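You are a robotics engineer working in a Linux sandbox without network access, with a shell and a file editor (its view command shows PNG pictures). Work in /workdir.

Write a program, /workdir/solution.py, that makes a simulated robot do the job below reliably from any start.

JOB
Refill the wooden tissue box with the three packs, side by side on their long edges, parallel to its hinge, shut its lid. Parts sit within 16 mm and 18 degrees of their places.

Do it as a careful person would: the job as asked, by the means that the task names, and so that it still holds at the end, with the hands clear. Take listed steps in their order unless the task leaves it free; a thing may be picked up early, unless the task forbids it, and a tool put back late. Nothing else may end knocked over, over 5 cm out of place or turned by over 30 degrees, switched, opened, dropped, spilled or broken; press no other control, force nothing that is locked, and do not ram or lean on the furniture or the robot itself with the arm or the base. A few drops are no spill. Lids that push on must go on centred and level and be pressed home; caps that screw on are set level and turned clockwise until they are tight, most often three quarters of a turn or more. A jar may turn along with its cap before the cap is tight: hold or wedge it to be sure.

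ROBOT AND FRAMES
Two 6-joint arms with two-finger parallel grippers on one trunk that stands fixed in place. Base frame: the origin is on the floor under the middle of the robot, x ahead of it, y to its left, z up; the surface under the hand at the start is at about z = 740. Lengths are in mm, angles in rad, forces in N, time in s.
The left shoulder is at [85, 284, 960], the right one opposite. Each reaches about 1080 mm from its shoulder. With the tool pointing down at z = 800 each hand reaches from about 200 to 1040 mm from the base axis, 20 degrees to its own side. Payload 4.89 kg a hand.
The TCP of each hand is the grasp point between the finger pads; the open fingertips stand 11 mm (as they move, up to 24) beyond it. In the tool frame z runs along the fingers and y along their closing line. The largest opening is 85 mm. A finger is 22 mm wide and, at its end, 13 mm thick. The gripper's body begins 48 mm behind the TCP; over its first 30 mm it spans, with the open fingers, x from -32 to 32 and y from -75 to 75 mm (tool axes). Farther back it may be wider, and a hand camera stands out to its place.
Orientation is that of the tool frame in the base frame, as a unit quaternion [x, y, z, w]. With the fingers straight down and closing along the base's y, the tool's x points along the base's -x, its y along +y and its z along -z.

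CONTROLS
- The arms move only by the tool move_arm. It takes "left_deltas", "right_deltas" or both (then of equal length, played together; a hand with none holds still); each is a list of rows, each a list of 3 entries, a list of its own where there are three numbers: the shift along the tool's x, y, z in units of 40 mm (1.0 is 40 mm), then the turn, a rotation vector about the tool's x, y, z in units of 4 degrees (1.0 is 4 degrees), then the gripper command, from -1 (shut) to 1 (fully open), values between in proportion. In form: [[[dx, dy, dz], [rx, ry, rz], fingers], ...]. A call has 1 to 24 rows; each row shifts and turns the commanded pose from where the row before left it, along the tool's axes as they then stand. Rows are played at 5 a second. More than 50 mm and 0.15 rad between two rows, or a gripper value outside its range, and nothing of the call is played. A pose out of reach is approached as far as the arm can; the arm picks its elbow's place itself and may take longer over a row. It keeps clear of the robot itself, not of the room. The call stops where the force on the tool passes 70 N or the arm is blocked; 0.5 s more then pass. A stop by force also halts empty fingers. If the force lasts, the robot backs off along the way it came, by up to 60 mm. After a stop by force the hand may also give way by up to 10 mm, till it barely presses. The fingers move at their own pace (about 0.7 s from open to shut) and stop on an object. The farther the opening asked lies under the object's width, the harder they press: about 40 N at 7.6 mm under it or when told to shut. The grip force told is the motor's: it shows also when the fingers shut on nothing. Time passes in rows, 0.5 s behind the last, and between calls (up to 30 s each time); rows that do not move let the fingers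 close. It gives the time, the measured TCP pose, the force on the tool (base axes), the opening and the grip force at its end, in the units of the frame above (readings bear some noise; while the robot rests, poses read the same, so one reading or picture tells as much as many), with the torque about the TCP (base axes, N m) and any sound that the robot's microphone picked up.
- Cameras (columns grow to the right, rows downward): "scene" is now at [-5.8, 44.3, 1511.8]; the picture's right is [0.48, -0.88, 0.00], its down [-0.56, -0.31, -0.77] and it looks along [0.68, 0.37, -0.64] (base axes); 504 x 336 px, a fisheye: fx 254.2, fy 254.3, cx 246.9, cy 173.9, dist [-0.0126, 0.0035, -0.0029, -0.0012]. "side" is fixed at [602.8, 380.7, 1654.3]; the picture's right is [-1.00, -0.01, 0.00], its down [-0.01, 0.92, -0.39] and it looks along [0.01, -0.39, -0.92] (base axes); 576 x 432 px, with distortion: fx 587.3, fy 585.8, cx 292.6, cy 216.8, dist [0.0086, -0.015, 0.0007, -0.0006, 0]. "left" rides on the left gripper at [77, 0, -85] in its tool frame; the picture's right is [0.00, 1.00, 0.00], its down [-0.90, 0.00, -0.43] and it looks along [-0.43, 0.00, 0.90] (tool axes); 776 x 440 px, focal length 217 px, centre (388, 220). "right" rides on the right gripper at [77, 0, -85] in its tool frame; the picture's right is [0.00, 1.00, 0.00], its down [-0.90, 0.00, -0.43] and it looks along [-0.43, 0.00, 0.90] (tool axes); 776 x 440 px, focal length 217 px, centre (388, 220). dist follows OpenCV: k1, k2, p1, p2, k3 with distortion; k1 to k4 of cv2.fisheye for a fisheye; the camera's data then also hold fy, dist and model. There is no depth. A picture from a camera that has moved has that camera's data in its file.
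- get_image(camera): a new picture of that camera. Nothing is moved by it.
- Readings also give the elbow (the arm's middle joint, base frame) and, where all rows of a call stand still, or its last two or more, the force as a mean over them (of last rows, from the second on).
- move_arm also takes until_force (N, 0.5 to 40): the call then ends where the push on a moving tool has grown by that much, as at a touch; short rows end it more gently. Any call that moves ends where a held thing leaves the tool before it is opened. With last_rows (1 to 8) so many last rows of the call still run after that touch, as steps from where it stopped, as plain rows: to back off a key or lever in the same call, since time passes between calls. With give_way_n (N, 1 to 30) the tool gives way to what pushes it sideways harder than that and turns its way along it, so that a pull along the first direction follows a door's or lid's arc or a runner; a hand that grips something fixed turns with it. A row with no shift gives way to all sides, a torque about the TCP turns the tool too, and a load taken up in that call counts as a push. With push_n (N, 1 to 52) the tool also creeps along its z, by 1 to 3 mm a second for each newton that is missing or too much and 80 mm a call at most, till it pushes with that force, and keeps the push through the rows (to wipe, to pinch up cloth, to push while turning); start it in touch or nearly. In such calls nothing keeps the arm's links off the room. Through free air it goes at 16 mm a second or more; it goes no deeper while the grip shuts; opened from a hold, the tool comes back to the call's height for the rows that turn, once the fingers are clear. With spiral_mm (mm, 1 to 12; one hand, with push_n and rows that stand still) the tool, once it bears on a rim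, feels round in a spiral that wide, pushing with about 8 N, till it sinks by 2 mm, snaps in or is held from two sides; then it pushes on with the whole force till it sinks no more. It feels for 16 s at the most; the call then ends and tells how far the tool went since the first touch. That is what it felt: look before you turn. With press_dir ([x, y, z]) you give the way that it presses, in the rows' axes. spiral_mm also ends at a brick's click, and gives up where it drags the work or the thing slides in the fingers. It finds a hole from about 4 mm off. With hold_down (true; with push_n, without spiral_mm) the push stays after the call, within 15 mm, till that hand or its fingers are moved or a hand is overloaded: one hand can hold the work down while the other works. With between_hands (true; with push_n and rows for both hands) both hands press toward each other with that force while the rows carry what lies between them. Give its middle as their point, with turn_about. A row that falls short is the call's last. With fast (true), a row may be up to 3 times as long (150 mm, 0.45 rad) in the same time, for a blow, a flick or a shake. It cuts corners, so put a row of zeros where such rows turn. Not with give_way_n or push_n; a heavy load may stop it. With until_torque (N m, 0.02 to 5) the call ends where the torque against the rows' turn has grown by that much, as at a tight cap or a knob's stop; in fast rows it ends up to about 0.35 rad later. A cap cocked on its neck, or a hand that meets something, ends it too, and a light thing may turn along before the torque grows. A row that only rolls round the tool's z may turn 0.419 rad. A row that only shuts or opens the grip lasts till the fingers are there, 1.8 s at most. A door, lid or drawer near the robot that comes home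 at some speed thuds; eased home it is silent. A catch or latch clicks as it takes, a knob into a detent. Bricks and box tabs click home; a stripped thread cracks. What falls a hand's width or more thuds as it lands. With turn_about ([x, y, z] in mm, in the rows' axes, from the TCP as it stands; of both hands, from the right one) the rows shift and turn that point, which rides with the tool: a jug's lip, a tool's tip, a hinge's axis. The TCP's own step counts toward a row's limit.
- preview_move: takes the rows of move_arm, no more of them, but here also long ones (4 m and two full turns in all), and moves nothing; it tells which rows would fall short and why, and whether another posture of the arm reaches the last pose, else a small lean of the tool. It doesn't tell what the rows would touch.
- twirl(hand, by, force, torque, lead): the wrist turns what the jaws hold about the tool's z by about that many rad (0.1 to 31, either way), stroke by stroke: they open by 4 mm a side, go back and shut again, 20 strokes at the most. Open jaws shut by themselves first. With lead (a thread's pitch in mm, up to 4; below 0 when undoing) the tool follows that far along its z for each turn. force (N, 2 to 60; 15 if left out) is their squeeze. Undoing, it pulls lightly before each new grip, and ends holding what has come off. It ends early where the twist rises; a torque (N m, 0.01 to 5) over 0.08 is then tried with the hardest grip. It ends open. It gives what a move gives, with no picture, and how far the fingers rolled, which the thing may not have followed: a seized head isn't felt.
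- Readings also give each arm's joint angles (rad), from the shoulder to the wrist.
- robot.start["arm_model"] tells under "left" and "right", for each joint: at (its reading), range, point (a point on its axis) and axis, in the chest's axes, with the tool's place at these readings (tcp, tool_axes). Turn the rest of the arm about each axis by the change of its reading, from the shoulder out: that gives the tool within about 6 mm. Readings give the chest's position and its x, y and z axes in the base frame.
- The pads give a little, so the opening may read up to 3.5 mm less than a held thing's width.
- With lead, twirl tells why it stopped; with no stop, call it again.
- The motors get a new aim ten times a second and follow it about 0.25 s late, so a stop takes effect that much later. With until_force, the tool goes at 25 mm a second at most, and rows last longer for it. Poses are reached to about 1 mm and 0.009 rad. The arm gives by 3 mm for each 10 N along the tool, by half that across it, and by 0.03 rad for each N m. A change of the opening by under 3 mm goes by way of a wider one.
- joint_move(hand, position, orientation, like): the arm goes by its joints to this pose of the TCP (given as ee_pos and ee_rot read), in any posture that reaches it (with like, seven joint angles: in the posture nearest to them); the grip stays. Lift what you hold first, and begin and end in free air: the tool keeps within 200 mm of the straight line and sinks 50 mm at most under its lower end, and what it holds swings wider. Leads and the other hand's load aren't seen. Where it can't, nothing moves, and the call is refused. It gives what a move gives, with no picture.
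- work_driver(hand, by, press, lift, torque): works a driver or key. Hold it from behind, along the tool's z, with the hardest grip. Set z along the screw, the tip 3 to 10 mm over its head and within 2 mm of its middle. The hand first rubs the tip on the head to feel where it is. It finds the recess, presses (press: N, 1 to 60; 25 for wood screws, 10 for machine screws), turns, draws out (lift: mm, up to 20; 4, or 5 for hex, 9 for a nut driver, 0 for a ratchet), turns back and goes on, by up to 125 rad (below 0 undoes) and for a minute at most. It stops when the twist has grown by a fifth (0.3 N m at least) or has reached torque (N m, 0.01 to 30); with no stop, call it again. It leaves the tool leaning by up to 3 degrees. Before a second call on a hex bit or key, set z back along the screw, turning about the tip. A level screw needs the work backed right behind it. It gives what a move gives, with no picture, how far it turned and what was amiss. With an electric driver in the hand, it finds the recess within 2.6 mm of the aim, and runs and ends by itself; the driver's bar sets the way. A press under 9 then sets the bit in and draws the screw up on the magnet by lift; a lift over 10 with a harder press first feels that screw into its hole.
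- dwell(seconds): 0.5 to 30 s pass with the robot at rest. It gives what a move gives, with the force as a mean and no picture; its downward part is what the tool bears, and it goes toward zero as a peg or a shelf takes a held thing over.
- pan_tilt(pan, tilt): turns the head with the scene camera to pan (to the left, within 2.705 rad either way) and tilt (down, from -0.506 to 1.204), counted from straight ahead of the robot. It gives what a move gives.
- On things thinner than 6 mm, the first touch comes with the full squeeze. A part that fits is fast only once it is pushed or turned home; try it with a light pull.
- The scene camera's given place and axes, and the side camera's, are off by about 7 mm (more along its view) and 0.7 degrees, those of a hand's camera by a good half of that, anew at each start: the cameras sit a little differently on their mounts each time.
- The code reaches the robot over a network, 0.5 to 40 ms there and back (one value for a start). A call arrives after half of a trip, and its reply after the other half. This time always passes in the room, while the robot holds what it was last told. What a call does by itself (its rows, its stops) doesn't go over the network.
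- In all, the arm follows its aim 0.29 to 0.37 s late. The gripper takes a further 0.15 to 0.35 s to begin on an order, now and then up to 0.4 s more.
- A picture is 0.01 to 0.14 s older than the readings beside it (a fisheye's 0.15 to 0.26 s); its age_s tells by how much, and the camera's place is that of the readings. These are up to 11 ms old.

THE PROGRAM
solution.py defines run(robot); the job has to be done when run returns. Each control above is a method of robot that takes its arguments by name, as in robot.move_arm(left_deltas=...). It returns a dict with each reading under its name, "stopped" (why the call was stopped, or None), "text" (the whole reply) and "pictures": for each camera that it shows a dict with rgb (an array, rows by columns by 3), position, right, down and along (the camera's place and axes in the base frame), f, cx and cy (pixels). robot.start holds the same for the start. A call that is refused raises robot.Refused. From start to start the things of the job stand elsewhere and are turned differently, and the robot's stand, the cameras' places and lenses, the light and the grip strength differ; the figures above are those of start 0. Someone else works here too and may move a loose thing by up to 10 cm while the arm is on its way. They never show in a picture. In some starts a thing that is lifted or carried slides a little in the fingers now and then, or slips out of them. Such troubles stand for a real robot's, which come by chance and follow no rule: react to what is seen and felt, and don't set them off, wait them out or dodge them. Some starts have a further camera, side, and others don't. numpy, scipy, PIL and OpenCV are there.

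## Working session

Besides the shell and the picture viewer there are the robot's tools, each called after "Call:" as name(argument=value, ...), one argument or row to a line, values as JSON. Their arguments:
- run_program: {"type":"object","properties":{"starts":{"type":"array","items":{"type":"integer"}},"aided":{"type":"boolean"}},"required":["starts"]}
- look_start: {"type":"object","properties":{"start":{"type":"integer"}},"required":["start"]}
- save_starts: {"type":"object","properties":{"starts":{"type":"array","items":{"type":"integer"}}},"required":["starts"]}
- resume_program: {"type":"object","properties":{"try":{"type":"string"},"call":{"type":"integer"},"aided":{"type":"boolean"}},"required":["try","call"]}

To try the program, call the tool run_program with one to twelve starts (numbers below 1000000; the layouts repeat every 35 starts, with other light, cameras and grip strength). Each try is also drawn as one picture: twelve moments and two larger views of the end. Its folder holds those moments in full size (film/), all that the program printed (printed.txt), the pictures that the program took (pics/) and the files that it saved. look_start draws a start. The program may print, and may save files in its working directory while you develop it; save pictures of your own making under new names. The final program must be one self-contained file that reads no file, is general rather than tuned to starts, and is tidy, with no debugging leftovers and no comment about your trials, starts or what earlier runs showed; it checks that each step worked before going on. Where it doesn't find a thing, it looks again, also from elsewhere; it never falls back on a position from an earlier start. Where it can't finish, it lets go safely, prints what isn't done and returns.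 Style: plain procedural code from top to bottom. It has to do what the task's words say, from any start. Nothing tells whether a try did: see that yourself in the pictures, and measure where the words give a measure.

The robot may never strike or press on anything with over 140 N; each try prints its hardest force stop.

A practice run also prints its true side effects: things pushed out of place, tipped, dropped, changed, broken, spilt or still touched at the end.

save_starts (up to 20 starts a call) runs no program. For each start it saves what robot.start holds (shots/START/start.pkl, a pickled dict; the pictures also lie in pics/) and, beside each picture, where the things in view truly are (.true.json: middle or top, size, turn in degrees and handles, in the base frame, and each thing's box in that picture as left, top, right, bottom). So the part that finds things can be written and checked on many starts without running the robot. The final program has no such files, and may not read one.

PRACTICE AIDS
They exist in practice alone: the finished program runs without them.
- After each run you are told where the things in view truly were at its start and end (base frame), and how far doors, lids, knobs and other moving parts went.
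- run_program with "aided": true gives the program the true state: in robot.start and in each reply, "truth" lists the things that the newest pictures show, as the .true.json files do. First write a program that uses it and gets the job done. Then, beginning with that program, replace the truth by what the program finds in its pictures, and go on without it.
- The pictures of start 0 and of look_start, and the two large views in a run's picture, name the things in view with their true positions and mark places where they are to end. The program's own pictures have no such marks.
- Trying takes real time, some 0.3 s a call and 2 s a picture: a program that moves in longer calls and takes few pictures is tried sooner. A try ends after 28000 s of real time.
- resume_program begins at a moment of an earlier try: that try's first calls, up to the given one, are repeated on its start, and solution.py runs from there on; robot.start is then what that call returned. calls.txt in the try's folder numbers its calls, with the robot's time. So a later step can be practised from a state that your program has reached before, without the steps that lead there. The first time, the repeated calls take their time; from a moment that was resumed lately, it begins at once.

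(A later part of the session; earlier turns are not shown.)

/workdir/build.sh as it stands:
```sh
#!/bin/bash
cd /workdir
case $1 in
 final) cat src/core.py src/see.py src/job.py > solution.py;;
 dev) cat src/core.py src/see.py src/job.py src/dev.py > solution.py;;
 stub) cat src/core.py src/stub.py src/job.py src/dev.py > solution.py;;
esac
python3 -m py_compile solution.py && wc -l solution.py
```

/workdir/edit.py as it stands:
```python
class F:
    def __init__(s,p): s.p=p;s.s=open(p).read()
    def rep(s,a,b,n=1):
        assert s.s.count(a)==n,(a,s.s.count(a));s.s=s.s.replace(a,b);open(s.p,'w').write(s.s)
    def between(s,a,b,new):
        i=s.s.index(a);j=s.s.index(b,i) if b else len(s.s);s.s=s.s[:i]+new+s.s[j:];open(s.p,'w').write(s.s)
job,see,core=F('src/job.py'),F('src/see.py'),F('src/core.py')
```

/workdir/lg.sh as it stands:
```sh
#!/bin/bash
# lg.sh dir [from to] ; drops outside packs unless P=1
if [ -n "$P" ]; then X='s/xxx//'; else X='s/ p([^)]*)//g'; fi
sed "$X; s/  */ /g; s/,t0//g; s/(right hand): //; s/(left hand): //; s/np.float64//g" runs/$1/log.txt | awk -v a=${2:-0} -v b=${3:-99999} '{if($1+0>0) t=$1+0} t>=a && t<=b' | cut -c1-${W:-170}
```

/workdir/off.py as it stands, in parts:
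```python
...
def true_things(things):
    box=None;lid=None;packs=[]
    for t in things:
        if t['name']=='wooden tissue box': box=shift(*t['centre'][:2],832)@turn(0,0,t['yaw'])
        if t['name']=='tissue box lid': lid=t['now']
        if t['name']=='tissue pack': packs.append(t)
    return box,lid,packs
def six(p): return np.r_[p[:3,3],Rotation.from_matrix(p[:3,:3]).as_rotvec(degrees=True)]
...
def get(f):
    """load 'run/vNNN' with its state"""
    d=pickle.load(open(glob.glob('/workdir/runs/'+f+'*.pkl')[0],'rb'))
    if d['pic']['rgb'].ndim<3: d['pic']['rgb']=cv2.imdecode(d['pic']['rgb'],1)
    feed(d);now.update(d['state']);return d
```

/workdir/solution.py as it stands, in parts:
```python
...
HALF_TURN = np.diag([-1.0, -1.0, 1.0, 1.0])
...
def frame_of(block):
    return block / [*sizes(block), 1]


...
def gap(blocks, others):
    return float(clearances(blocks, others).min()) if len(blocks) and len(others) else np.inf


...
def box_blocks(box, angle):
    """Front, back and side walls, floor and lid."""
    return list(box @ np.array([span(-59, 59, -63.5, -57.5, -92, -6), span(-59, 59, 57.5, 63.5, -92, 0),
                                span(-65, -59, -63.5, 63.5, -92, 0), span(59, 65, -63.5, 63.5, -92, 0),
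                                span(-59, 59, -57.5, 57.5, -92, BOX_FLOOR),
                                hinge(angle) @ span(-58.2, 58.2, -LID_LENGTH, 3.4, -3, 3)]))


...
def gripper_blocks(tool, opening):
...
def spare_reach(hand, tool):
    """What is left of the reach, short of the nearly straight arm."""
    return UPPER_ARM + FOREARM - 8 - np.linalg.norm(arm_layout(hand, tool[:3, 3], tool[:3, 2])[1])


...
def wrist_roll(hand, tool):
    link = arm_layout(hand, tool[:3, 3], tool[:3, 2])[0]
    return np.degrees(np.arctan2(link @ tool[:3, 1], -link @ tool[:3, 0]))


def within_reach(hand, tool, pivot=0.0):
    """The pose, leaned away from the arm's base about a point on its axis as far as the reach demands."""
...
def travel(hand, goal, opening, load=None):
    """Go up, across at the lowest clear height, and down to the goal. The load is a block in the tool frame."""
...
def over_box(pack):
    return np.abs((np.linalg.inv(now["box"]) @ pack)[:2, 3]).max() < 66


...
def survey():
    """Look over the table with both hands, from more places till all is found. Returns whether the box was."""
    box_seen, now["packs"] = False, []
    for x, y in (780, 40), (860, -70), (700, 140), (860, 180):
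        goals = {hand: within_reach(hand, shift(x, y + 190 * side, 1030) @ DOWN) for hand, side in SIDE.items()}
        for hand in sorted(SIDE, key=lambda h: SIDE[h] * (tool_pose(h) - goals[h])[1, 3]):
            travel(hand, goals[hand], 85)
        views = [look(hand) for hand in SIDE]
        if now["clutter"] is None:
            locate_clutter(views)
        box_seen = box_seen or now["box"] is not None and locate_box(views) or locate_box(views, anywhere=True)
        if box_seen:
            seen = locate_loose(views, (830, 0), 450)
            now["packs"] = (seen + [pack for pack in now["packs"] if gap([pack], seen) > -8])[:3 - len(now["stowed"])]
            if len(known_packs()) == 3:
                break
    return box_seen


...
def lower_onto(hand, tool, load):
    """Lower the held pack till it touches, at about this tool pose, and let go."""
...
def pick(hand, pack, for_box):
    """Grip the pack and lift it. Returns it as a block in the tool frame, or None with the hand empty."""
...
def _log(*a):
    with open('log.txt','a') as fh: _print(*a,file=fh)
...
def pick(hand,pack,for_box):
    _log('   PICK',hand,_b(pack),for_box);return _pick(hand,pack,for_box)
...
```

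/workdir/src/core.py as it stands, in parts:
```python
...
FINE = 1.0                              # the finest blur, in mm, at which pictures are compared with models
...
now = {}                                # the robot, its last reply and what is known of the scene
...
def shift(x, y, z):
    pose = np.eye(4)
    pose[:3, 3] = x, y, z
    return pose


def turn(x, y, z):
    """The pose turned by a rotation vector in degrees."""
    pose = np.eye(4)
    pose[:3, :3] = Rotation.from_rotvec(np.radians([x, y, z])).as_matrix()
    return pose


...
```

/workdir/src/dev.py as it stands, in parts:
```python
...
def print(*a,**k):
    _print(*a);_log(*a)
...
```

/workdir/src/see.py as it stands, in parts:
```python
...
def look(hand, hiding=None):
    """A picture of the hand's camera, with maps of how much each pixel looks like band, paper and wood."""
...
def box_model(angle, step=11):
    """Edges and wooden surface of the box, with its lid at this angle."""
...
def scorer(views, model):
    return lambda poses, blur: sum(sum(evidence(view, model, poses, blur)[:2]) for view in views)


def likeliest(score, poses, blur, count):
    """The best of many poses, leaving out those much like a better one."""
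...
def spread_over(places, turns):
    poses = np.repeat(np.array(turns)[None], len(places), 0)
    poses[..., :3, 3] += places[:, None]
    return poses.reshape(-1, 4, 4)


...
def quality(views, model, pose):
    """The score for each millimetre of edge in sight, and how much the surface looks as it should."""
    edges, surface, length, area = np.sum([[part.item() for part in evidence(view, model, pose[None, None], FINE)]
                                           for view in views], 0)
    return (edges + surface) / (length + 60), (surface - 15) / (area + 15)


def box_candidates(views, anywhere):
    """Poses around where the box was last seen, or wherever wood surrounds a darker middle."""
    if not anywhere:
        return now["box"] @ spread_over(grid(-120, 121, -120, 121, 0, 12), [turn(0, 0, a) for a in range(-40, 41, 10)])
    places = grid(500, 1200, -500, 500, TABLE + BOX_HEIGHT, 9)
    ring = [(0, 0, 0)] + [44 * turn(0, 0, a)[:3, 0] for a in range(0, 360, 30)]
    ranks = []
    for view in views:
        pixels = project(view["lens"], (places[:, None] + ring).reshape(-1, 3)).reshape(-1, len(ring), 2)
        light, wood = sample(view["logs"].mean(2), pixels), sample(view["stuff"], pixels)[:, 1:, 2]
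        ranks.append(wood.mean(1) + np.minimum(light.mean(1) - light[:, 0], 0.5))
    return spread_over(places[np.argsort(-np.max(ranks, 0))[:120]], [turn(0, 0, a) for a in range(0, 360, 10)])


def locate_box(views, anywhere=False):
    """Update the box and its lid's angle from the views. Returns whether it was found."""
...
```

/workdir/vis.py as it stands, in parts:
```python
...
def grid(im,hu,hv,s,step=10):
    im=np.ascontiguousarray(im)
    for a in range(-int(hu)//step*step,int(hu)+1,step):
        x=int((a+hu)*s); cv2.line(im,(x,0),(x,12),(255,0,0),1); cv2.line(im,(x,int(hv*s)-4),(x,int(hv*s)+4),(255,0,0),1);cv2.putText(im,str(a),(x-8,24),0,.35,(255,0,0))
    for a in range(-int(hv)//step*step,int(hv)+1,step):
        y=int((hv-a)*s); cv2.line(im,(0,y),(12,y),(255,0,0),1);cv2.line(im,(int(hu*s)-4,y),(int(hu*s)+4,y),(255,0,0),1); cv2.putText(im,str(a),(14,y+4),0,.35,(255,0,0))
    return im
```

```bash
cd /workdir; P=1 W=210 ./lg.sh 035_start116 | head -24; echo; P=1 W=210 ./lg.sh 036_start117 | head -20; cat runs/035_start116/printed.txt | head -5
```

```text
 559.1 l survey.travel [ 778 228 1030] e3.5 o85.1/0.1 F0.8 box(829,-157,786,-41) lid 104.0 in(1,42,781,0) in(-4,-0,781,1) p(850,-42,776,-174) 
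 563.0 r survey.travel [ 781 -150 1031] e1.0 o85.2/0.0 F0.7 box(829,-157,786,-41) lid 104.0 in(1,42,781,0) in(-4,-0,781,1) p(850,-42,776,-174) 
 577.8 r survey.travel [ 861 -263 1031] e2.9 o85.2/0.1 F0.7 box(829,-157,786,-41) lid 104.0 in(1,42,781,0) in(-4,-0,781,1) p(850,-42,776,-174) 
 580.0 l survey.travel [ 862 121 1031] e2.3 o85.1/0.1 F0.6 box(829,-157,786,-41) lid 104.0 in(1,42,781,0) in(-4,-0,781,1) p(850,-42,776,-174) 
 594.5 l survey.travel [ 700 330 1029] e1.1 o85.1/0.0 F0.8 box(829,-157,786,-41) lid 104.0 in(1,42,781,0) in(-4,-0,781,1) p(850,-42,776,-174) 
 597.4 r survey.travel [ 702 -49 1031] e2.3 o85.2/0.1 F1.2 box(829,-157,786,-41) lid 104.0 in(1,42,781,0) in(-4,-0,781,1) p(850,-42,776,-174) 
 609.3 l survey.travel [ 859 368 1029] e2.3 o85.1/0.1 F0.5 box(829,-157,786,-41) lid 104.0 in(1,42,781,0) in(-4,-0,781,1) p(850,-42,776,-174) 
 611.7 r survey.travel [ 858 -11 1030] e1.8 o85.2/0.0 F0.9 box(829,-157,786,-41) lid 104.0 in(1,42,781,0) in(-4,-0,781,1) p(850,-42,776,-174) 
 v10 survey 47s True (828,-157,832,-4) lid 0 in e0.8 loose (850,-41,776,6,h73)
 627.3 l park.travel [ 519 520 1032] e2.3 o85.1/0.1 F0.7 box(829,-157,786,-41) lid 104.0 in(1,42,781,0) in(-4,-0,781,1) p(850,-42,776,-174) 
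 631.0 r approach_box.travel [ 866 -112 974] e0.8 o60.8/0.2 F1.3 box(829,-157,786,-41) lid 104.0 in(1,42,781,0) in(-4,-0,781,1) p(850,-42,776,-174) 
 v11 see_box 2s True (829,-155,832,-4) lid 0 in e2.2
 635.7 r approach_box.travel [ 853 -129 906] e9.8 o59.3/9.9 F18.7 box(832,-153,790,-40,t4) lid 104.0 in(2,41,783,0,t4) in(-3,0,785,1,t4) p(850,-42,776,-174) 
 v12 see_box 3s True (833,-152,832,-4) lid 0 in e1.8
 640.7 r straddle_strip [ 854 -124 846] e10.8 o56.3/0.0 F1.0 box(854,-135,786,-40) lid 104.0 in(1,41,781,0) in(-3,1,781,1) p(851,-28,776,179) 
 641.9 r straddle_strip [ 855 -124 840] e14.3 o56.3/0.1 F0.4 box(857,-131,786,-40) lid 104.0 in(2,42,781,-1) in(-3,1,781,1) p(852,-24,776,179) STOP row 3 the force on the tool changed by as muc 
 643.7 r let_go.set_fingers [ 855 -124 841] e0.0 o56.3/0.0 F0.3 box(857,-131,786,-40) lid 104.0 in(2,42,781,-1) in(-3,1,781,1) p(852,-24,776,179) 
 645.7 r raise_lid.let_go [ 856 -123 901] e1.5 o56.3/0.0 F0.7 box(858,-130,786,-40) lid 104.0 in(1,41,781,0) in(-3,1,781,1) p(852,-23,776,179) 
 647.7 r approach_box.travel [ 870 -106 975] e0.8 o60.2/0.0 F0.4 box(858,-130,786,-40) lid 104.0 in(1,41,781,0) in(-3,1,781,1) p(852,-23,776,179) 
 v13 see_box 2s True (859,-128,832,-4) lid 0 in e2.2
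 651.6 r approach_box.travel [895 -83 975] e0.7 o60.2/0.0 F0.5 box(858,-130,786,-40) lid 104.0 in(1,41,781,0) in(-3,1,781,1) p(852,-23,776,179) 
 v14 see_box 2s True (859,-128,832,-4) lid 0 in e2.3
 656.3 r approach_box.travel [ 882 -103 906] e10.7 o59.2/8.5 F17.2 box(861,-126,790,-40,t4) lid 104.0 in(1,40,783,0,t4) in(-3,0,785,1,t4) p(853,-20,777,180,t2) 
 v15 see_box 3s True (861,-125,832,-4) lid 0 in e1.5

 644.0 r survey.travel [ 778 -151 1030] e1.7 o84.8/0.0 F1.0 box(797,-170,786,145) lid 104.0 in(0,42,781,0) in(-7,-10,782,0) in(-0,-42,838,0,t33) 
 647.5 l survey.travel [ 780 228 1032] e2.7 o85.5/0.1 F1.1 box(797,-170,786,145) lid 104.0 in(0,42,781,0) in(-7,-10,782,0) in(-0,-42,838,0,t33) 
 654.2 r survey.travel [ 863 -262 1032] e4.2 o84.8/0.1 F0.5 box(797,-170,786,145) lid 104.0 in(0,42,781,0) in(-7,-10,782,0) in(-0,-42,838,0,t33) 
 656.5 l survey.travel [ 860 121 1028] e1.9 o85.5/0.1 F1.0 box(797,-170,786,145) lid 104.0 in(0,42,781,0) in(-7,-10,782,0) in(-0,-42,838,0,t33) 
 663.7 l survey.travel [ 700 329 1031] e1.6 o85.5/0.2 F0.4 box(797,-170,786,145) lid 104.0 in(0,42,781,0) in(-7,-10,782,0) in(-0,-42,838,0,t33) 
 666.6 r survey.travel [ 696 -49 1028] e4.8 o84.8/0.0 F0.6 box(797,-170,786,145) lid 104.0 in(0,42,781,0) in(-7,-10,782,0) in(-0,-42,838,0,t33) 
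 674.0 l survey.travel [ 862 372 1029] e2.6 o85.5/0.0 F0.5 box(797,-170,786,145) lid 104.0 in(0,42,781,0) in(-7,-10,782,0) in(-0,-42,838,0,t33) 
 676.5 r survey.travel [ 861 -11 1026] e4.1 o84.8/0.0 F1.0 box(797,-170,786,145) lid 104.0 in(0,42,781,0) in(-7,-10,782,0) in(-0,-42,838,0,t33) 
 v10 survey 19s False loose 
 685.1 l park.travel [ 519 523 1030] e3.4 o85.5/0.1 F0.5 box(797,-170,786,145) lid 104.0 in(0,42,781,0) in(-7,-10,782,0) in(-0,-42,838,0,t33) 
 689.8 r park.travel [ 521 -520 1031] e1.1 o84.8/0.0 F0.3 box(797,-170,786,145) lid 104.0 in(0,42,781,0) in(-7,-10,782,0) in(-0,-42,838,0,t33) 
Not done: the tissue box was not found, so it is not refilled.
Not done: 0 of 3 packs are in place and the job is not finished: the lid did not open.
```

```bash
cd /workdir; cat off.py; cat t10.py; ls runs/035_start116/*.pkl runs/036_start117/*.pkl | head -30 | tr '\n' ' '; ls -d runs/*/ | wc -l; ls runs/*/v*_survey.pkl | wc -l
```

```text
"""offline harness"""
import pickle,glob,time,sys,json
exec(open('/workdir/src/core.py').read()+open('/workdir/src/see.py').read())
np.set_printoptions(suppress=True,linewidth=200,precision=1)
class Fake:
    pics={}
    def get_image(self,camera): return {'pictures':self.pics}
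now.update(robot=Fake(),reply={},box=None,lid=0.,packs=[],stowed=[],mount={h:np.eye(4) for h in SIDE})
def feed(d):
    h=d['hand'];Fake.pics[h]=d['pic']
    now['reply'].update({h+'_ee_pos':d['tool'][:3,3],h+'_ee_rot':Rotation.from_matrix(d['tool'][:3,:3]).as_quat(),h+'_opening':d['opening']})
    return h
def shot(k):
    d=pickle.load(open(f'/workdir/shots/{k}/start.pkl','rb'));Fake.pics=d['pictures'];now['reply']=d
    now.update(box=None,lid=0.,packs=[],stowed=[],mount={h:np.eye(4) for h in SIDE})
def true_things(things):
    box=None;lid=None;packs=[]
    for t in things:
        if t['name']=='wooden tissue box': box=shift(*t['centre'][:2],832)@turn(0,0,t['yaw'])
        if t['name']=='tissue box lid': lid=t['now']
        if t['name']=='tissue pack': packs.append(t)
    return box,lid,packs
def six(p): return np.r_[p[:3,3],Rotation.from_matrix(p[:3,:3]).as_rotvec(degrees=True)]
def draw(view,items,crop=None,z=2):
    im=cv2.resize(view['rgb'][...,::-1].astype(np.uint8),None,fx=z,fy=z,interpolation=cv2.INTER_CUBIC)
    for model,pose,col in items:
        free=in_sight(view,pose[None],model['edges'].mean(1),model['solids'])[1][0]
        for e in model['edges'][free]:
            p=((project(view['lens']@pose,e)+.5)*z-.5)*16
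            cv2.line(im,tuple(map(int,p[0])),tuple(map(int,(p[0]+p[1]*1.5)/2.5)),col,1,cv2.LINE_AA,4)
    return im if crop is None else im[crop[2]*z:crop[3]*z,crop[0]*z:crop[1]*z]
def tile(ims,n,name='pics/a.png'):
    ims=list(ims)
    while len(ims)%n: ims.append(ims[0]*0)
    cv2.imwrite('/workdir/'+name,np.vstack([np.hstack(ims[i:i+n]) for i in range(0,len(ims),n)]))
def get(f):
    """load 'run/vNNN' with its state"""
    d=pickle.load(open(glob.glob('/workdir/runs/'+f+'*.pkl')[0],'rb'))
    if d['pic']['rgb'].ndim<3: d['pic']['rgb']=cv2.imdecode(d['pic']['rgb'],1)
    feed(d);now.update(d['state']);return d
# evaluate all recorded views of runs against truth: t10.py tags runs
exec(open('off.py').read())
E={}
def perr(kind,b,T,f):
    if not T: return print(f,kind,'NO TRUTH')
    t=min(T,key=lambda t:np.linalg.norm(b[:3,3]-t['centre']));F=frame_of(b)
    yaw=np.degrees(np.arctan2(F[1,0],F[0,0]));tilt=np.degrees(np.arccos(min(1,abs(F[2,2]))));tt=t['tilt']%90;tt=min(tt,90-tt)
    e=np.r_[(b[:3,3]-t['centre'])@F[:3,:3],(yaw-t['yaw']+90)%180-90 if t['tilt']<30 else 0,tilt-tt]
    if abs(e[:3]).max()>3.5 or abs(e[3:]).max()>4: print(f,kind,e,sizes(b),t['tilt'],flush=True)
    else: E.setdefault(kind,[]).append(e)
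_ft=find_tumbled
def find_tumbled(*a):
    t=time.time();r=_ft(*a)
    if time.time()-t>.3: E.setdefault("tumbled_tried",[]).append([time.time()-t])
    if r is not None: print(f,"TUMBLED",six(frame_of(r)))
    return r
tags=sys.argv[1].split(',')
for run in sys.argv[2:]:
    V=[]
    for f in sorted(glob.glob('runs/'+run+'/v*.pkl'))[:int(__import__('os').environ.get('N',60))]:
        f=f[5:].split('_');tag='_'.join(f[2:])[:-4];f='_'.join(f[:2])
        if tag not in tags: continue
        d=get(f);h=d['hand'];box,lid,T=true_things(d['truth'])
        if tag=='see_load': perr('load',d['tool']@see_load(h,d['load']),T,f)
        if tag=='survey':
            V.append(look(h))
            if len(V)<2: T0=T;continue
            T=T+T0;views=V;V=[]
            ok=locate_box(views,now['box'] is None);now['packs']=locate_loose(views,(830,0),450)
            if len(now['packs'])+len(now['stowed'])<3: print(f,'missing',len(now['packs']),len(now['stowed']))
            for p in now['packs']: perr('survey',p,T,f)
        if tag=='see_box':
            ok=see_box(h,d['load'])
            if d['load'] is None and now['lid']>50:
                n=sum(np.linalg.norm(np.array(t['centre'][:2])-box[:2,3])<66 for t in T)
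                if n!=len(now['stowed']): print(f,'count',n,len(now['stowed']))
                for p in now['stowed']: perr('in',now['box']@p,T,f)
        if tag in('see_box','survey') and box is not None and lid is not None:
            e=six(np.linalg.inv(box)@now['box'])[[0,1,5]]
            if not ok or abs(e).max()>2.5 or abs(now['lid']-lid)>4: print(f,tag,ok,e,now['lid'],lid)
            else: E.setdefault(tag+str(lid>50),[]).append(e)
        if tag=='see_pack':
            now['packs']=[];p=see_pack(h,d['pack'])
            if p is None: print(f,'pack none')
            for q in now['packs']: perr('pack' if q is p else 'other',q,T,f)
for k,e in E.items(): print(k,len(e),'mean',np.mean(e,0),'sd',np.std(e,0),'max',np.abs(e).max(0))
runs/035_start116/v001_calibrate.pkl runs/035_start116/v002_calibrate.pkl runs/035_start116/v003_survey.pkl runs/035_start116/v004_survey.pkl runs/035_start116/v005_survey.pkl runs/035_start116/v006_survey.pkl runs/035_start116/v007_survey.pkl runs/035_start116/v008_survey.pkl runs/035_start116/v009_survey.pkl runs/035_start116/v010_survey.pkl runs/035_start116/v011_see_box.pkl runs/035_start116/v012_see_box.pkl runs/035_start116/v013_see_box.pkl runs/035_start116/v014_see_box.pkl runs/035_start116/v015_see_box.pkl runs/035_start116/v016_see_box.pkl runs/035_start116/v017_see_box.pkl runs/035_start116/v018_see_box.pkl runs/035_start116/v019_see_box.pkl runs/035_start116/v020_see_box.pkl runs/035_start116/v021_see_box.pkl runs/035_start116/v022_see_box.pkl runs/035_start116/v023_see_box.pkl runs/035_start116/v024_see_box.pkl runs/035_start116/v025_see_box.pkl runs/035_start116/v026_see_box.pkl runs/035_start116/v027_see_box.pkl runs/035_start116/v028_see_box.pkl runs/035_start116/v029_see_box.pkl runs/035_start116/v030_see_box.pkl 131
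804
```

```bash
cd /workdir; export OMP_NUM_THREADS=1 OPENBLAS_NUM_THREADS=1; cat > t28.py <<'EOF'
# anywhere-search on survey views with the lid open (argv[1]=open|shut): t28.py open runs...
exec(open('off.py').read())
n=bad=0;T0=time.time();Q=[]
for run in sys.argv[2:]:
  for dd in sorted(glob.glob('runs/'+run)):
    V=[];last=None;k=0
    for f in sorted(glob.glob(dd+'/v*_survey.pkl')):
        f='_'.join(f[5:].split('_')[:2]);d=get(f);box,lid,T=true_things(d['truth'])
        V.append((look(d['hand']),box,lid))
        if len(V)<2: continue
        views=[v[0] for v in V];box=next((v[1] for v in V if v[1] is not None),None);lid=next((v[2] for v in V if v[2] is not None),None);V=[]
        if box is None or lid is None or (lid>50)!=(sys.argv[1]=='open'): continue
        k+=1
        if k>2: break
        now['box']=None;ok=locate_box(views,True);n+=1
        e=six(np.linalg.inv(box)@now['box'])[[0,1,5]] if ok else None
        if not ok or abs(e).max()>4 or abs(now['lid']-lid)>5:
            bad+=1;print(f,ok,e,now['lid'],lid,[np.round(quality([v],box_model(now['lid']),now['box']),2) for v in views] if ok else '',flush=True)
print(n,'tried',bad,'bad',(time.time()-T0)/max(n,1),'s each')
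EOF
timeout 550 python3 t28.py open '034*' '035*' '036*' '028*'
```

```text
035_start116/v004 True [  -0.8   -0.3 -179.4] 0 104.0 [array([0.9, 0.7]), array([1.4, 0.4])]
036_start117/v004 False None 0.0 104.0 
036_start117/v006 False None 0.0 104.0 
21 tried 3 bad 4.373274576096308 s each
```

```bash
cd /workdir; export OMP_NUM_THREADS=1 OPENBLAS_NUM_THREADS=1; cp src/see.py src/see_034.py; cat > t29.py <<'EOF'
exec(open('off.py').read())
for a,b in (('035_start116/v003','035_start116/v004'),('036_start117/v003','036_start117/v004')):
    views=[]
    for f in a,b:
        d=get(f);views.append(look(d['hand']));bx,lid,T=true_things(d['truth'])
        if bx is not None: box=bx
    P=box_candidates(views,True)
    print(f,'nearest candidate',np.linalg.norm(P[:,:3,3]-box[:3,3],axis=1).min())
    for ang in 0,100,104:
        m=box_model(ang)
        print(ang,[round(float(scorer(views,m)((box@turn(0,0,q))[None,None],FINE)[0,0])) for q in (0,90,180,270)],[np.round(quality([v],m,box),2) for v in views])
    sl=likeliest(scorer(views, box_model(100, 30)), P, 5, 12)
    print([np.round(six(np.linalg.inv(box)@p)[[0,1,5]]).astype(int).tolist() for p in sl])
    now['box']=box@shift(20,-10,0);print('local',locate_box(views),now['lid'],six(np.linalg.inv(box)@now['box']))
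EOF
python3 t29.py
```

```text
035_start116/v004 nearest candidate 19.4164878389476
0 [2487, 1952, 3278, 2153] [array([0.8, 0.6]), array([0.9, 0.1])]
100 [3477, 1557, 1941, 1038] [array([1. , 0.6]), array([1.2, 0.8])]
104 [4336, 1444, 1863, 994] [array([1.2, 0.7]), array([1.6, 0.8])]
[[2, -24, 91], [-186, 385, 131], [-7, 28, -9], [15, -12, -89], [2, -24, 171], [2, -24, 1], [15, -12, -179], [-7, 28, 171], [15, -12, 21], [-7, 28, 81], [-204, 406, 131], [2, -24, -99]]
local True 104.0 [-0.5 -0.2  0.   0.   0.   0.4]
036_start117/v004 nearest candidate 67.4166151627327
0 [927, 606, 1290, 730] [array([0.3, 0.3]), array([ 0.3, -0.7])]
100 [1666, 216, 954, 712] [array([0.7, 0.9]), array([0.5, 0.5])]
104 [2197, 156, 994, 652] [array([0.7, 0.9]), array([0.9, 0.6])]
[[129, -451, -45], [114, -429, -65], [126, -432, -45], [96, -420, -55], [96, -420, -75], [-164, 266, 125], [-153, 219, -125], [129, -451, -65], [-154, 251, -145], [-146, 224, 125], [145, -474, -45], [-153, 219, -35]]
local True 104.0 [-0.4  5.2  0.   0.   0.  -0.3]
```

```bash
cd /workdir; export OMP_NUM_THREADS=1 OPENBLAS_NUM_THREADS=1; cat > /tmp/e.py <<'EOF'
exec(open('edit.py').read())
see.rep('''    """Poses around where the box was last seen, or wherever wood surrounds a darker middle."""
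    if not anywhere:
        return now["box"] @ spread_over(grid(-120, 121, -120, 121, 0, 12), [turn(0, 0, a) for a in range(-40, 41, 10)])
''','''    """Poses around where the box was last seen or, for a shut box, wherever wood surrounds a darker middle."""
    if not anywhere or now["lid"] > 50:
        far = 361 if anywhere else 121
        return now["box"] @ spread_over(grid(-far, far, -far, far, 0, 12), [turn(0, 0, a) for a in range(-40, 41, 10)])
''')
see.rep('far = 361 if anywhere else 121','far = 360 if anywhere else 120')
see.rep('grid(-far, far, -far, far, 0, 12), [turn(0, 0, a) for a in range(-40, 41, 10)])','''grid(-far, far + 1, -far, far + 1, 0, 12),
                                        [turn(0, 0, a) for a in range(-40, 41, 10)])''')
EOF
python3 /tmp/e.py; sed -i "s/now\['box'\]=None;ok=/now['box']=box@shift(170,-140,0)@turn(0,0,13) if lid>50 else None;now['lid']=lid;ok=/" t28.py; timeout 550 python3 t28.py open '034*' '035*' '036*' '028*'
```

```text
036_start117/v004 True [-0.4  4.9 -0.7] 104.0 104.0 [array([1.1, 0.9]), array([0.7, 0.4])]
036_start117/v006 True [0.9 5.8 0.5] 104.0 104.0 [array([1.2, 0.9]), array([0.6, 0.2])]
21 tried 2 bad 12.165752649307251 s each
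```

```bash
cd /workdir; export OMP_NUM_THREADS=1 OPENBLAS_NUM_THREADS=1; cat > src/x_room.py <<'EOF'

_raise=raise_lid;_plan=plan_grasp;_room=make_room
def raise_lid(hand):
    if 'placed' in now: return _raise(hand)
    now['placed']=1
    plans=[(p[0],i) for i,k in enumerate(now['packs']) if (p:=_plan(hand,k,False))]
    load=pick(hand,now['packs'][min(plans)[1]],False)
    if load is None: return
    hold=np.linalg.inv(frame_of(load));opts=[]
    order=(0,90,-90,180) if int(now['box'][0,3])%2 else (180,90,-90,0)
    for n,w in enumerate(order):
        for fl in (np.eye(4),HALF_TURN):
            t=now['box']@turn(0,0,w)@shift(10,64+16+26,-92+36.5)@fl@hold
            if spare_reach(hand,shift(0,0,30)@t)>0 and abs(wrist_roll(hand,t))<155 and gap(gripper_blocks(t,50)+[t@load],now['packs'])>5 and 640<t[0,3]<920: opts.append((n,abs(wrist_roll(hand,t)),w,t))
    _,_,w,t=min(opts,key=lambda o:o[:2]);_log('   PLACE at wall',w)
    travel(hand,within_reach(hand,shift(0,0,105)@t),23,load);lower_onto(hand,t,load);now['packs']=[]
def plan_grasp(hand,pack,for_box):
    if now['lid']>50 and not over_box(pack) and gap([pack],box_blocks(now['box'],now['lid']))<40: return None
    return _plan(hand,pack,for_box)
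def make_room(hand,pack):
    r=_room(hand,pack);_log('   MAKE_ROOM',r);return r
EOF
./build.sh dev && cat src/x_room.py >> solution.py
```

```text
1391 solution.py
```

Call:
run_program(
  starts=[100,104,106,110,116,117],
  aided=true,
)

```text
start 100: the program ran to its end; ended at 476 s after 178 calls; force stops 0; side effects: none; picture: runs/037_start100/film.png
truly, at the start (base frame, mm): wooden tissue box middle [791.0, -190.0, 786.0], turned -161.0 degrees; tissue pack middle [764.0, 139.0, 780.0], turned -84.0 degrees; tissue pack middle [827.0, -38.0, 776.0], turned 4.0 degrees; tissue pack middle [983.0, -29.0, 776.0], turned 103.0 degrees; tissue box lid middle [790.0, -186.0, 829.0], turned to -0.0 degrees (shut 0.0, open 104.0); blue stock tray middle [830.0, 146.0, 748.0], turned -84.0 degrees; red checked tea towel middle [790.0, 488.0, 759.0]
truly, at the end (base frame, mm): wooden tissue box middle [795.0, -192.0, 786.0], turned -160.0 degrees; tissue pack middle [809.0, -230.0, 781.0], turned -160.0 degrees; tissue pack middle [781.0, -157.0, 781.0], turned 20.0 degrees; tissue pack middle [798.0, -196.0, 781.0], turned -160.0 degrees; red checked tea towel middle [790.0, 488.0, 759.0]; yellow dish cloth middle [846.0, -464.0, 762.0]; bamboo linen crate middle [850.0, -490.0, 765.0], turned -90.0 degrees
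truly, parts that move: tissue box lid turns from 0 (shut) to 104 (open) degrees: -0 at the start, -0 to 104 on the way, -0 at the end
Done: the three packs are in the box and its lid is shut.

start 104: the program ran to its end; ended at 629 s after 225 calls; force stops 0; side effects: none; picture: runs/037_start104/film.png
truly, at the start (base frame, mm): wooden tissue box middle [788.0, -216.0, 786.0], turned -157.0 degrees; tissue pack middle [739.0, -70.0, 776.0], turned 160.0 degrees; tissue pack middle [786.0, 64.0, 780.0], turned -93.0 degrees; tissue pack middle [974.0, 1.0, 776.0], turned -51.0 degrees; tissue box lid middle [787.0, -212.0, 829.0], turned to -0.0 degrees (shut 0.0, open 104.0); red checked tea towel middle [790.0, 438.0, 759.0]; blue stock tray middle [786.0, 64.0, 748.0], turned -93.0 degrees
truly, at the end (base frame, mm): wooden tissue box middle [790.0, -216.0, 786.0], turned -154.0 degrees; tissue pack middle [819.0, -317.0, 776.0], turned -157.0 degrees; tissue pack middle [807.0, -252.0, 781.0], turned -154.0 degrees; tissue pack middle [791.0, -220.0, 781.0], turned 25.0 degrees; red checked tea towel middle [790.0, 438.0, 759.0]; tissue box lid middle [819.0, -274.0, 884.0], turned to 104.0 degrees (shut 0.0, open 104.0); yellow dish cloth middle [846.0, -514.0, 762.0]; bamboo linen crate middle [850.0, -540.0, 765.0], turned -90.0 degrees
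truly, parts that move: tissue box lid turns from 0 (shut) to 104 (open) degrees: -0 at the start, -0 to 104 on the way, 104 at the end
Not done: 2 of 3 packs are in place and the job is not finished: no further pack could be found and gripped.

start 106: the program ran to its end; ended at 375 s after 141 calls; force stops 0; side effects: none; picture: runs/037_start106/film.png
truly, at the start (base frame, mm): wooden tissue box middle [792.0, -107.0, 786.0], turned -116.0 degrees; tissue pack middle [715.0, 109.0, 780.0], turned -87.0 degrees; tissue pack middle [781.0, 112.0, 780.0], turned -87.0 degrees; tissue pack middle [865.0, 103.0, 780.0], turned 94.0 degrees; tissue box lid middle [788.0, -105.0, 829.0], turned to -0.0 degrees (shut 0.0, open 104.0); blue stock tray middle [781.0, 112.0, 748.0], turned -88.0 degrees; red checked tea towel middle [790.0, 438.0, 759.0]; yellow dish cloth middle [846.0, -514.0, 762.0]; bamboo linen crate middle [850.0, -540.0, 765.0], turned -90.0 degrees
truly, at the end (base frame, mm): wooden tissue box middle [863.0, -118.0, 786.0], turned -117.0 degrees; tissue pack middle [900.0, -137.0, 781.0], turned -117.0 degrees; tissue pack middle [864.0, -119.0, 781.0], turned -117.0 degrees; tissue pack middle [830.0, -101.0, 781.0], turned 63.0 degrees; red checked tea towel middle [790.0, 438.0, 759.0]; yellow dish cloth middle [846.0, -514.0, 762.0]; bamboo linen crate middle [850.0, -540.0, 765.0], turned -90.0 degrees
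truly, parts that move: tissue box lid turns from 0 (shut) to 104 (open) degrees: -0 at the start, -0 to 104 on the way, -0 at the end
Done: the three packs are in the box and its lid is shut.

start 110: the program ran to its end; ended at 454 s after 183 calls; force stops 0; side effects: none; picture: runs/037_start110/film.png
truly, at the start (base frame, mm): wooden tissue box middle [799.0, -207.0, 786.0], turned -56.0 degrees; tissue pack middle [720.0, 40.0, 776.0], turned -8.0 degrees; tissue pack middle [802.0, 159.0, 780.0], turned -69.0 degrees; tissue pack middle [923.0, -41.0, 776.0], turned -179.0 degrees; tissue box lid middle [795.0, -209.0, 829.0], turned to -0.0 degrees (shut 0.0, open 104.0); blue stock tray middle [802.0, 159.0, 748.0], turned -69.0 degrees; yellow dish cloth middle [846.0, -464.0, 762.0]; bamboo linen crate middle [850.0, -490.0, 765.0], turned -90.0 degrees; red checked tea towel middle [790.0, 488.0, 759.0]
truly, at the end (base frame, mm): wooden tissue box middle [829.0, -158.0, 786.0], turned -53.0 degrees; tissue pack middle [863.0, -136.0, 781.0], turned -53.0 degrees; tissue pack middle [832.0, -157.0, 781.0], turned 127.0 degrees; tissue pack middle [799.0, -181.0, 781.0], turned 127.0 degrees; red checked tea towel middle [790.0, 488.0, 759.0]; yellow dish cloth middle [846.0, -464.0, 762.0]; bamboo linen crate middle [850.0, -490.0, 765.0], turned -90.0 degrees
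truly, parts that move: tissue box lid turns from 0 (shut) to 104 (open) degrees: -0 at the start, -0 to 104 on the way, -0 at the end
Done: the three packs are in the box and its lid is shut.

start 116: the program ran to its end; ended at 410 s after 148 calls; force stops 0; side effects: none; picture: runs/037_start116/film.png
truly, at the start (base frame, mm): wooden tissue box middle [771.0, -226.0, 786.0], turned -38.0 degrees; tissue pack middle [601.0, 77.0, 776.0], turned -67.0 degrees; tissue pack middle [769.0, 76.0, 780.0], turned -78.0 degrees; tissue pack middle [834.0, 91.0, 780.0], turned -78.0 degrees; tissue box lid middle [768.0, -229.0, 829.0], turned to -0.0 degrees (shut 0.0, open 104.0); red checked tea towel middle [740.0, 438.0, 759.0]; pale divider middle [953.0, 310.0, 774.0], turned -90.0 degrees; dark end board middle [985.0, 310.0, 782.0], turned -90.0 degrees; blue stock tray middle [769.0, 76.0, 748.0], turned -78.0 degrees; board stand middle [985.0, 310.0, 752.0], turned -90.0 degrees; dark end board middle [1017.0, 310.0, 782.0], turned -90.0 degrees; yellow dish cloth middle [796.0, -514.0, 762.0]
truly, at the end (base frame, mm): wooden tissue box middle [774.0, -225.0, 786.0], turned -38.0 degrees; tissue pack middle [751.0, -253.0, 781.0], turned 142.0 degrees; tissue pack middle [799.0, -192.0, 781.0], turned 142.0 degrees; tissue pack middle [776.0, -225.0, 781.0], turned 142.0 degrees; red checked tea towel middle [740.0, 438.0, 759.0]; yellow dish cloth middle [796.0, -514.0, 762.0]; bamboo linen crate middle [800.0, -540.0, 765.0], turned -90.0 degrees; tissue box lid middle [771.0, -228.0, 829.0], turned to -0.0 degrees (shut 0.0, open 104.0)
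truly, parts that move: tissue box lid turns from 0 (shut) to 104 (open) degrees: -0 at the start, -0 to 104 on the way, -0 at the end
Done: the three packs are in the box and its lid is shut.

start 117: the program ran to its end; ended at 402 s after 144 calls; force stops 0; side effects: none; picture: runs/037_start117/film.png
truly, at the start (base frame, mm): wooden tissue box middle [803.0, -144.0, 786.0], turned 144.0 degrees; tissue pack middle [641.0, -95.0, 776.0], turned -52.0 degrees; tissue pack middle [729.0, 95.0, 780.0], turned -101.0 degrees; tissue pack middle [793.0, 82.0, 780.0], turned -101.0 degrees; tissue box lid middle [806.0, -141.0, 829.0], turned to -0.0 degrees (shut 0.0, open 104.0); yellow dish cloth middle [796.0, -514.0, 762.0]; blue stock tray middle [729.0, 95.0, 748.0], turned -101.0 degrees; red checked tea towel middle [740.0, 438.0, 759.0]; bamboo linen crate middle [800.0, -540.0, 765.0], turned -90.0 degrees
truly, at the end (base frame, mm): wooden tissue box middle [801.0, -152.0, 786.0], turned 142.0 degrees; tissue pack middle [822.0, -124.0, 781.0], turned -39.0 degrees; tissue pack middle [775.0, -184.0, 781.0], turned 142.0 degrees; tissue pack middle [798.0, -155.0, 781.0], turned 141.0 degrees; red checked tea towel middle [740.0, 438.0, 759.0]; yellow dish cloth middle [796.0, -514.0, 762.0]; bamboo linen crate middle [800.0, -540.0, 765.0], turned -90.0 degrees
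truly, parts that move: tissue box lid turns from 0 (shut) to 104 (open) degrees: -0 at the start, -0 to 104 on the way, -0 at the end
Done: the three packs are in the box and its lid is shut.
```

```bash
cd /workdir; for d in runs/037*; do echo == $d; grep -h "PLACE\|MAKE_ROOM\|make_room\|nudge.let\|slide_box  " $d/log.txt | sed -E 's/  */ /g; s/,t0//g; s/ in\([^)]*\)//g' | cut -c1-150; done
```

```text
== runs/037_start100
 PLACE at wall 180
 347.4 r make_room.travel [ 768 -132 880] e1.3 o20.0/0.0 F0.6 box(792,-189,786,-159) lid 104.0 p(765,-87,776,20) 
 350.2 r make_room [ 770 -133 838] e1.9 o20.0/0.0 F0.6 box(792,-189,786,-159) lid 104.0 p(765,-87,776,20) 
 352.5 r make_room.set_fingers [ 770 -133 838] e0.0 o5.9/23.4 F1.3 box(792,-189,786,-159) lid 104.0 p(765,-87,776,20) 
 356.6 r make_room [ 799 -184 839] e1.4 o5.9/23.0 F1.1 box(821,-240,787,-159,t1) lid 104.0 p(765,-87,776,20) 
 360.9 r make_room.let_go [ 798 -184 900] e1.8 o19.9/0.1 F1.3 box(821,-240,786,-159) lid 104.0 p(765,-87,776,20) 
 MAKE_ROOM True
 461.5 r slide_box [ 778 -153 843] e0.8 o43.3/0.8 F1.1 box(795,-192,786,-160) lid -0.0 
== runs/037_start104
 PLACE at wall 0
== runs/037_start106
 PLACE at wall 180
== runs/037_start110
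 PLACE at wall 180
 324.3 r make_room.travel [ 779 -195 878] e1.1 o19.9/0.0 F1.4 box(828,-159,786,-53) lid 104.0 p(923,-41,776,-179) 
 326.9 r make_room [ 779 -195 839] e0.8 o19.9/0.1 F0.7 box(828,-159,786,-53) lid 104.0 p(923,-41,776,-179) 
 329.2 r make_room.set_fingers [ 779 -195 839] e0.0 o6.2/22.8 F0.2 box(828,-159,786,-53) lid 104.0 p(923,-41,776,-179) 
 333.4 r make_room [ 729 -227 841] e2.8 o6.2/22.8 F0.8 box(778,-191,787,-53) lid 104.0 p(923,-41,776,-179) 
 337.7 r make_room.let_go [ 729 -228 899] e2.1 o20.1/0.1 F0.9 box(778,-191,786,-53) lid 104.0 p(923,-41,776,-179) 
 MAKE_ROOM True
 439.9 r slide_box [ 797 -182 844] e2.0 o42.8/1.0 F4.5 box(829,-158,786,-53) lid -0.0 
== runs/037_start116
 PLACE at wall 0
 283.2 r make_room.travel [ 733 -272 878] e1.8 o19.8/0.1 F0.7 box(770,-223,786,-37) lid 104.0 p(844,-148,776,141) 
 285.8 r make_room [ 733 -271 840] e1.0 o19.8/0.2 F1.0 box(770,-223,786,-37) lid 104.0 p(844,-148,776,141) 
 288.0 r make_room.set_fingers [ 733 -271 840] e0.0 o6.0/42.0 F1.4 box(770,-223,786,-37) lid 104.0 p(844,-148,776,141) 
 292.0 r make_room [ 703 -322 840] e1.2 o6.0/42.9 F2.3 box(740,-274,786,-37) lid 104.0 p(844,-148,776,141) 
 296.3 r make_room.let_go [ 703 -323 898] e1.2 o20.1/0.0 F0.7 box(740,-274,786,-38) lid 104.0 p(844,-148,776,141) 
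 MAKE_ROOM True
 396.6 r slide_box [ 746 -254 844] e1.3 o43.0/1.4 F3.0 box(774,-225,786,-38) lid -0.0 
== runs/037_start117
 PLACE at wall 180
 263.6 r make_room.travel [837 -97 876] e3.1 o20.2/0.0 F0.7 box(801,-149,786,144) lid 104.0 p(873,-63,776,-36) 
 266.2 r make_room [836 -97 840] e2.1 o20.2/0.1 F0.7 box(801,-149,786,144) lid 104.0 p(873,-63,776,-36) 
 268.5 r make_room.set_fingers [836 -97 840] e0.0 o6.1/15.3 F0.8 box(802,-147,786,144) lid 104.0 p(873,-63,776,-36) 
 272.8 r make_room [ 807 -150 840] e1.7 o6.1/16.0 F4.8 box(774,-201,786,144) lid 104.0 p(873,-63,776,-36) 
 277.6 r make_room.let_go [ 806 -152 898] e2.9 o20.1/0.0 F0.6 box(774,-201,786,144) lid 104.0 p(873,-63,776,-36) 
 MAKE_ROOM True
 387.5 r slide_box [ 823 -116 843] e1.1 o42.9/0.4 F1.2 box(801,-152,786,142) lid -0.0 
```

```bash
cd /workdir; grep "survey [0-9]" runs/037_start104/log.txt | cut -c1-170; for s in 106; do echo == $s; grep -v "^   " runs/037_start$s/log.txt | sed -E 's/  */ /g; s/ p\([^)]*\)//g; s/ in\([^)]*\)//g' | awk '{match($0,/box\([^)]*\)/); b=substr($0,RSTART,RLENGTH); if(b!=p && RSTART>0){print; p=b}}' | cut -c1-140 | head -5; done
```

```text
   v4 survey 13s True (786,-217,832,2) lid 0 in  e2.0 loose (737,-71,778,-20,t0,h73) (785,63,780,87,t0,h73) (971,-1,779,-49,t0,h73)
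   v20 survey 40s True (790,-217,832,2) lid 104.0 in  e1.2 loose (972,1,778,-50,t0,h73) (785,65,779,87,t0,h73)
   v34 survey 27s True (790,-218,832,2) lid 104.0 in (0,41,-51,0,t0,h73) e1.8 loose (972,-0,778,-50,t0,h73)
   v45 survey 29s True (790,-218,832,2) lid 104.0 in (-0,40,-51,0,t0,h73) e1.8 loose (926,-116,777,-29,t0,h73)
   v58 survey 13s True (790,-218,832,2) lid 104.0 in (0,4,-51,-1,t0,h73) (-0,38,-55,-0,t4,h73) e1.6 loose 
   v67 survey 18s True (790,-218,832,2) lid 104.0 in (1,4,-51,-1,t0,h73) (0,40,-51,0,t0,h73) e1.7 loose 
   v76 survey 23s True (790,-217,832,2) lid 104.0 in (1,4,-51,-1,t0,h73) (-1,40,-53,-0,t2,h73) e1.0 loose 
== 106
 25.0 l park.travel [ 519 517 1033] e4.1 o85.2/0.0 F1.0 box(792,-107,786,-116,t0) lid -0.0 
 77.3 r approach_box.travel [765 -92 895] e2.1 o56.1/0.1 F1.1 box(849,-116,786,-118,t0) lid -0.0 
 93.7 r raise_lid [813 -96 840] e15.3 o41.4/2.7 F0.6 box(850,-115,786,-117,t0) lid 6.7 STOP row 4 (right hand): the held thing left the tool
 95.1 r raise_lid [814 -97 855] e0.8 o41.4/2.3 F0.9 box(849,-114,786,-117,t0) lid 14.7 
 98.9 r raise_lid [ 831 -106 901] e1.5 o41.1/0.1 F0.4 box(848,-114,786,-117,t0) lid -0.0 thud
```

```bash
cd /workdir; export OMP_NUM_THREADS=1 OPENBLAS_NUM_THREADS=1; cat > /tmp/e.py <<'EOF'
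exec(open('edit.py').read())
see.rep('(780, 40), (860, -70), (700, 140), (860, 180):','(780, 40), (860, -70), (780, -250), (700, 140), (860, 180):')
EOF
python3 /tmp/e.py; ./build.sh dev && cat src/x_room.py >> solution.py
```

```text
1391 solution.py
```

Call:
run_program(
  starts=[104,107],
  aided=true,
)

```text
start 104: the program ran to its end; ended at 484 s after 166 calls; force stops 0; side effects: none; picture: runs/038_start104/film.png
truly, at the start (base frame, mm): wooden tissue box middle [788.0, -216.0, 786.0], turned -157.0 degrees; tissue pack middle [739.0, -70.0, 776.0], turned 160.0 degrees; tissue pack middle [786.0, 64.0, 780.0], turned -93.0 degrees; tissue pack middle [974.0, 1.0, 776.0], turned -51.0 degrees; tissue box lid middle [787.0, -212.0, 829.0], turned to -0.0 degrees (shut 0.0, open 104.0); red checked tea towel middle [790.0, 438.0, 759.0]; blue stock tray middle [786.0, 64.0, 748.0], turned -93.0 degrees
truly, at the end (base frame, mm): wooden tissue box middle [786.0, -218.0, 786.0], turned -157.0 degrees; tissue pack middle [772.0, -184.0, 781.0], turned -157.0 degrees; tissue pack middle [800.0, -256.0, 781.0], turned -157.0 degrees; tissue pack middle [784.0, -220.0, 781.0], turned 23.0 degrees; red checked tea towel middle [790.0, 438.0, 759.0]; yellow dish cloth middle [846.0, -514.0, 762.0]; bamboo linen crate middle [850.0, -540.0, 765.0], turned -90.0 degrees
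truly, parts that move: tissue box lid turns from 0 (shut) to 104 (open) degrees: -0 at the start, -0 to 104 on the way, -0 at the end
Done: the three packs are in the box and its lid is shut.

start 107: the program ran to its end; ended at 427 s after 145 calls; force stops 0; side effects: none; picture: runs/038_start107/film.png
truly, at the start (base frame, mm): wooden tissue box middle [745.0, -174.0, 786.0], turned -175.0 degrees; tissue pack middle [678.0, 51.0, 780.0], turned -81.0 degrees; tissue pack middle [743.0, 61.0, 780.0], turned -81.0 degrees; tissue pack middle [934.0, 29.0, 776.0], turned -56.0 degrees; tissue box lid middle [745.0, -170.0, 829.0], turned to -0.0 degrees (shut 0.0, open 104.0); red checked tea towel middle [740.0, 388.0, 759.0]; blue stock tray middle [743.0, 61.0, 748.0], turned -81.0 degrees
truly, at the end (base frame, mm): wooden tissue box middle [746.0, -179.0, 786.0], turned -173.0 degrees; tissue pack middle [741.0, -141.0, 781.0], turned -173.0 degrees; tissue pack middle [751.0, -219.0, 781.0], turned -173.0 degrees; tissue pack middle [746.0, -181.0, 781.0], turned 7.0 degrees; red checked tea towel middle [740.0, 388.0, 759.0]; yellow dish cloth middle [796.0, -564.0, 762.0]; bamboo linen crate middle [800.0, -590.0, 765.0], turned -90.0 degrees
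truly, parts that move: tissue box lid turns from 0 (shut) to 104 (open) degrees: -0 at the start, -0 to 104 on the way, -0 at the end
Done: the three packs are in the box and its lid is shut.
```

```bash
cd /workdir; for d in runs/038*; do echo == $d; grep -h "PLACE\|MAKE_ROOM\|make_room  \|nudge.let\|slide_box  \|survey [0-9]\|STOP\|thud" $d/log.txt | sed -E 's/  */ /g; s/,t0//g; s/ in\([^)]*\)//g' | cut -c1-150; done
```

```text
== runs/038_start104
 v4 survey 16s True (786,-218,832,2) lid 0 in e2.4 loose (737,-71,778,-21,h73) (785,63,781,87,h73) (971,-1,779,-49,h73)
 PLACE at wall 0
 58.5 r lower_onto [ 818 -318 822] e20.0 o31.9/19.4 F1.9 box(788,-216,786,-157) lid -0.0 p(818,-318,779,-157) p(786,64,780,-93) p(974,1,776,-51) STOP 
 v16 survey 47s True (789,-219,832,2) lid 104.0 in e1.6 loose (974,1,775,-50,h73) (785,65,780,87,h73) (818,-318,776,24,h73)
 286.3 l lower_onto [ 924 -114 818] e12.8 o32.4/19.5 F1.1 box(789,-217,786,-156) lid 104.0 p(818,-317,776,-157) p(928,-116,778,-30,t1) STOP row 10 (le
 351.9 r make_room [ 766 -160 837] e2.8 o20.1/0.1 F1.0 box(789,-217,786,-156) lid 104.0 p(818,-317,776,-157) 
 358.3 r make_room [ 733 -110 839] e1.2 o6.0/19.2 F0.9 box(756,-166,787,-156,t1) lid 104.0 p(818,-317,776,-157) 
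 MAKE_ROOM True
 v34 survey 7s True (754,-167,832,2) lid 104.0 in (2,1,-51,-0,h73) (2,41,-51,0,h73) e2.0 loose (816,-316,779,24,h73)
 469.8 r slide_box [ 774 -180 844] e1.5 o43.4/0.4 F0.8 box(786,-218,786,-157) lid -0.0 
== runs/038_start107
 v4 survey 16s True (744,-176,832,) lid 0 in e2.3 loose (677,51,782,-82,h73) (742,60,781,-81,h73) (933,28,777,-56,h73)
 PLACE at wall 180
 71.5 r lower_onto [745 -68 822] e25.6 o31.7/28.9 F1.4 box(745,-174,786,-175) lid -0.0 p(746,-68,790,-175) p(743,61,780,-81) p(934,29,776,-56) STOP ro
 v12 survey 17s True (744,-175,832,) lid 104.0 in e2.1 loose (743,-69,778,5,h73) (742,60,781,-82,h73) (932,28,777,-57,h73)
 302.1 r make_room [ 740 -115 839] e1.4 o20.2/0.1 F0.7 box(746,-176,786,-174) lid 104.0 p(745,-68,776,-175) 
 308.5 r make_room [ 739 -176 839] e0.4 o5.9/29.0 F3.9 box(745,-236,786,-174) lid 104.0 p(745,-68,776,-175) 
 MAKE_ROOM True
 v27 survey 6s True (743,-236,832,) lid 104.0 in (-0,0,-51,-0,h73) (-1,40,-51,0,h73) e1.8 loose (743,-68,778,5,h73)
 412.9 r slide_box [ 740 -138 844] e2.0 o43.0/0.6 F1.8 box(746,-180,786,-173) lid -0.0 
```

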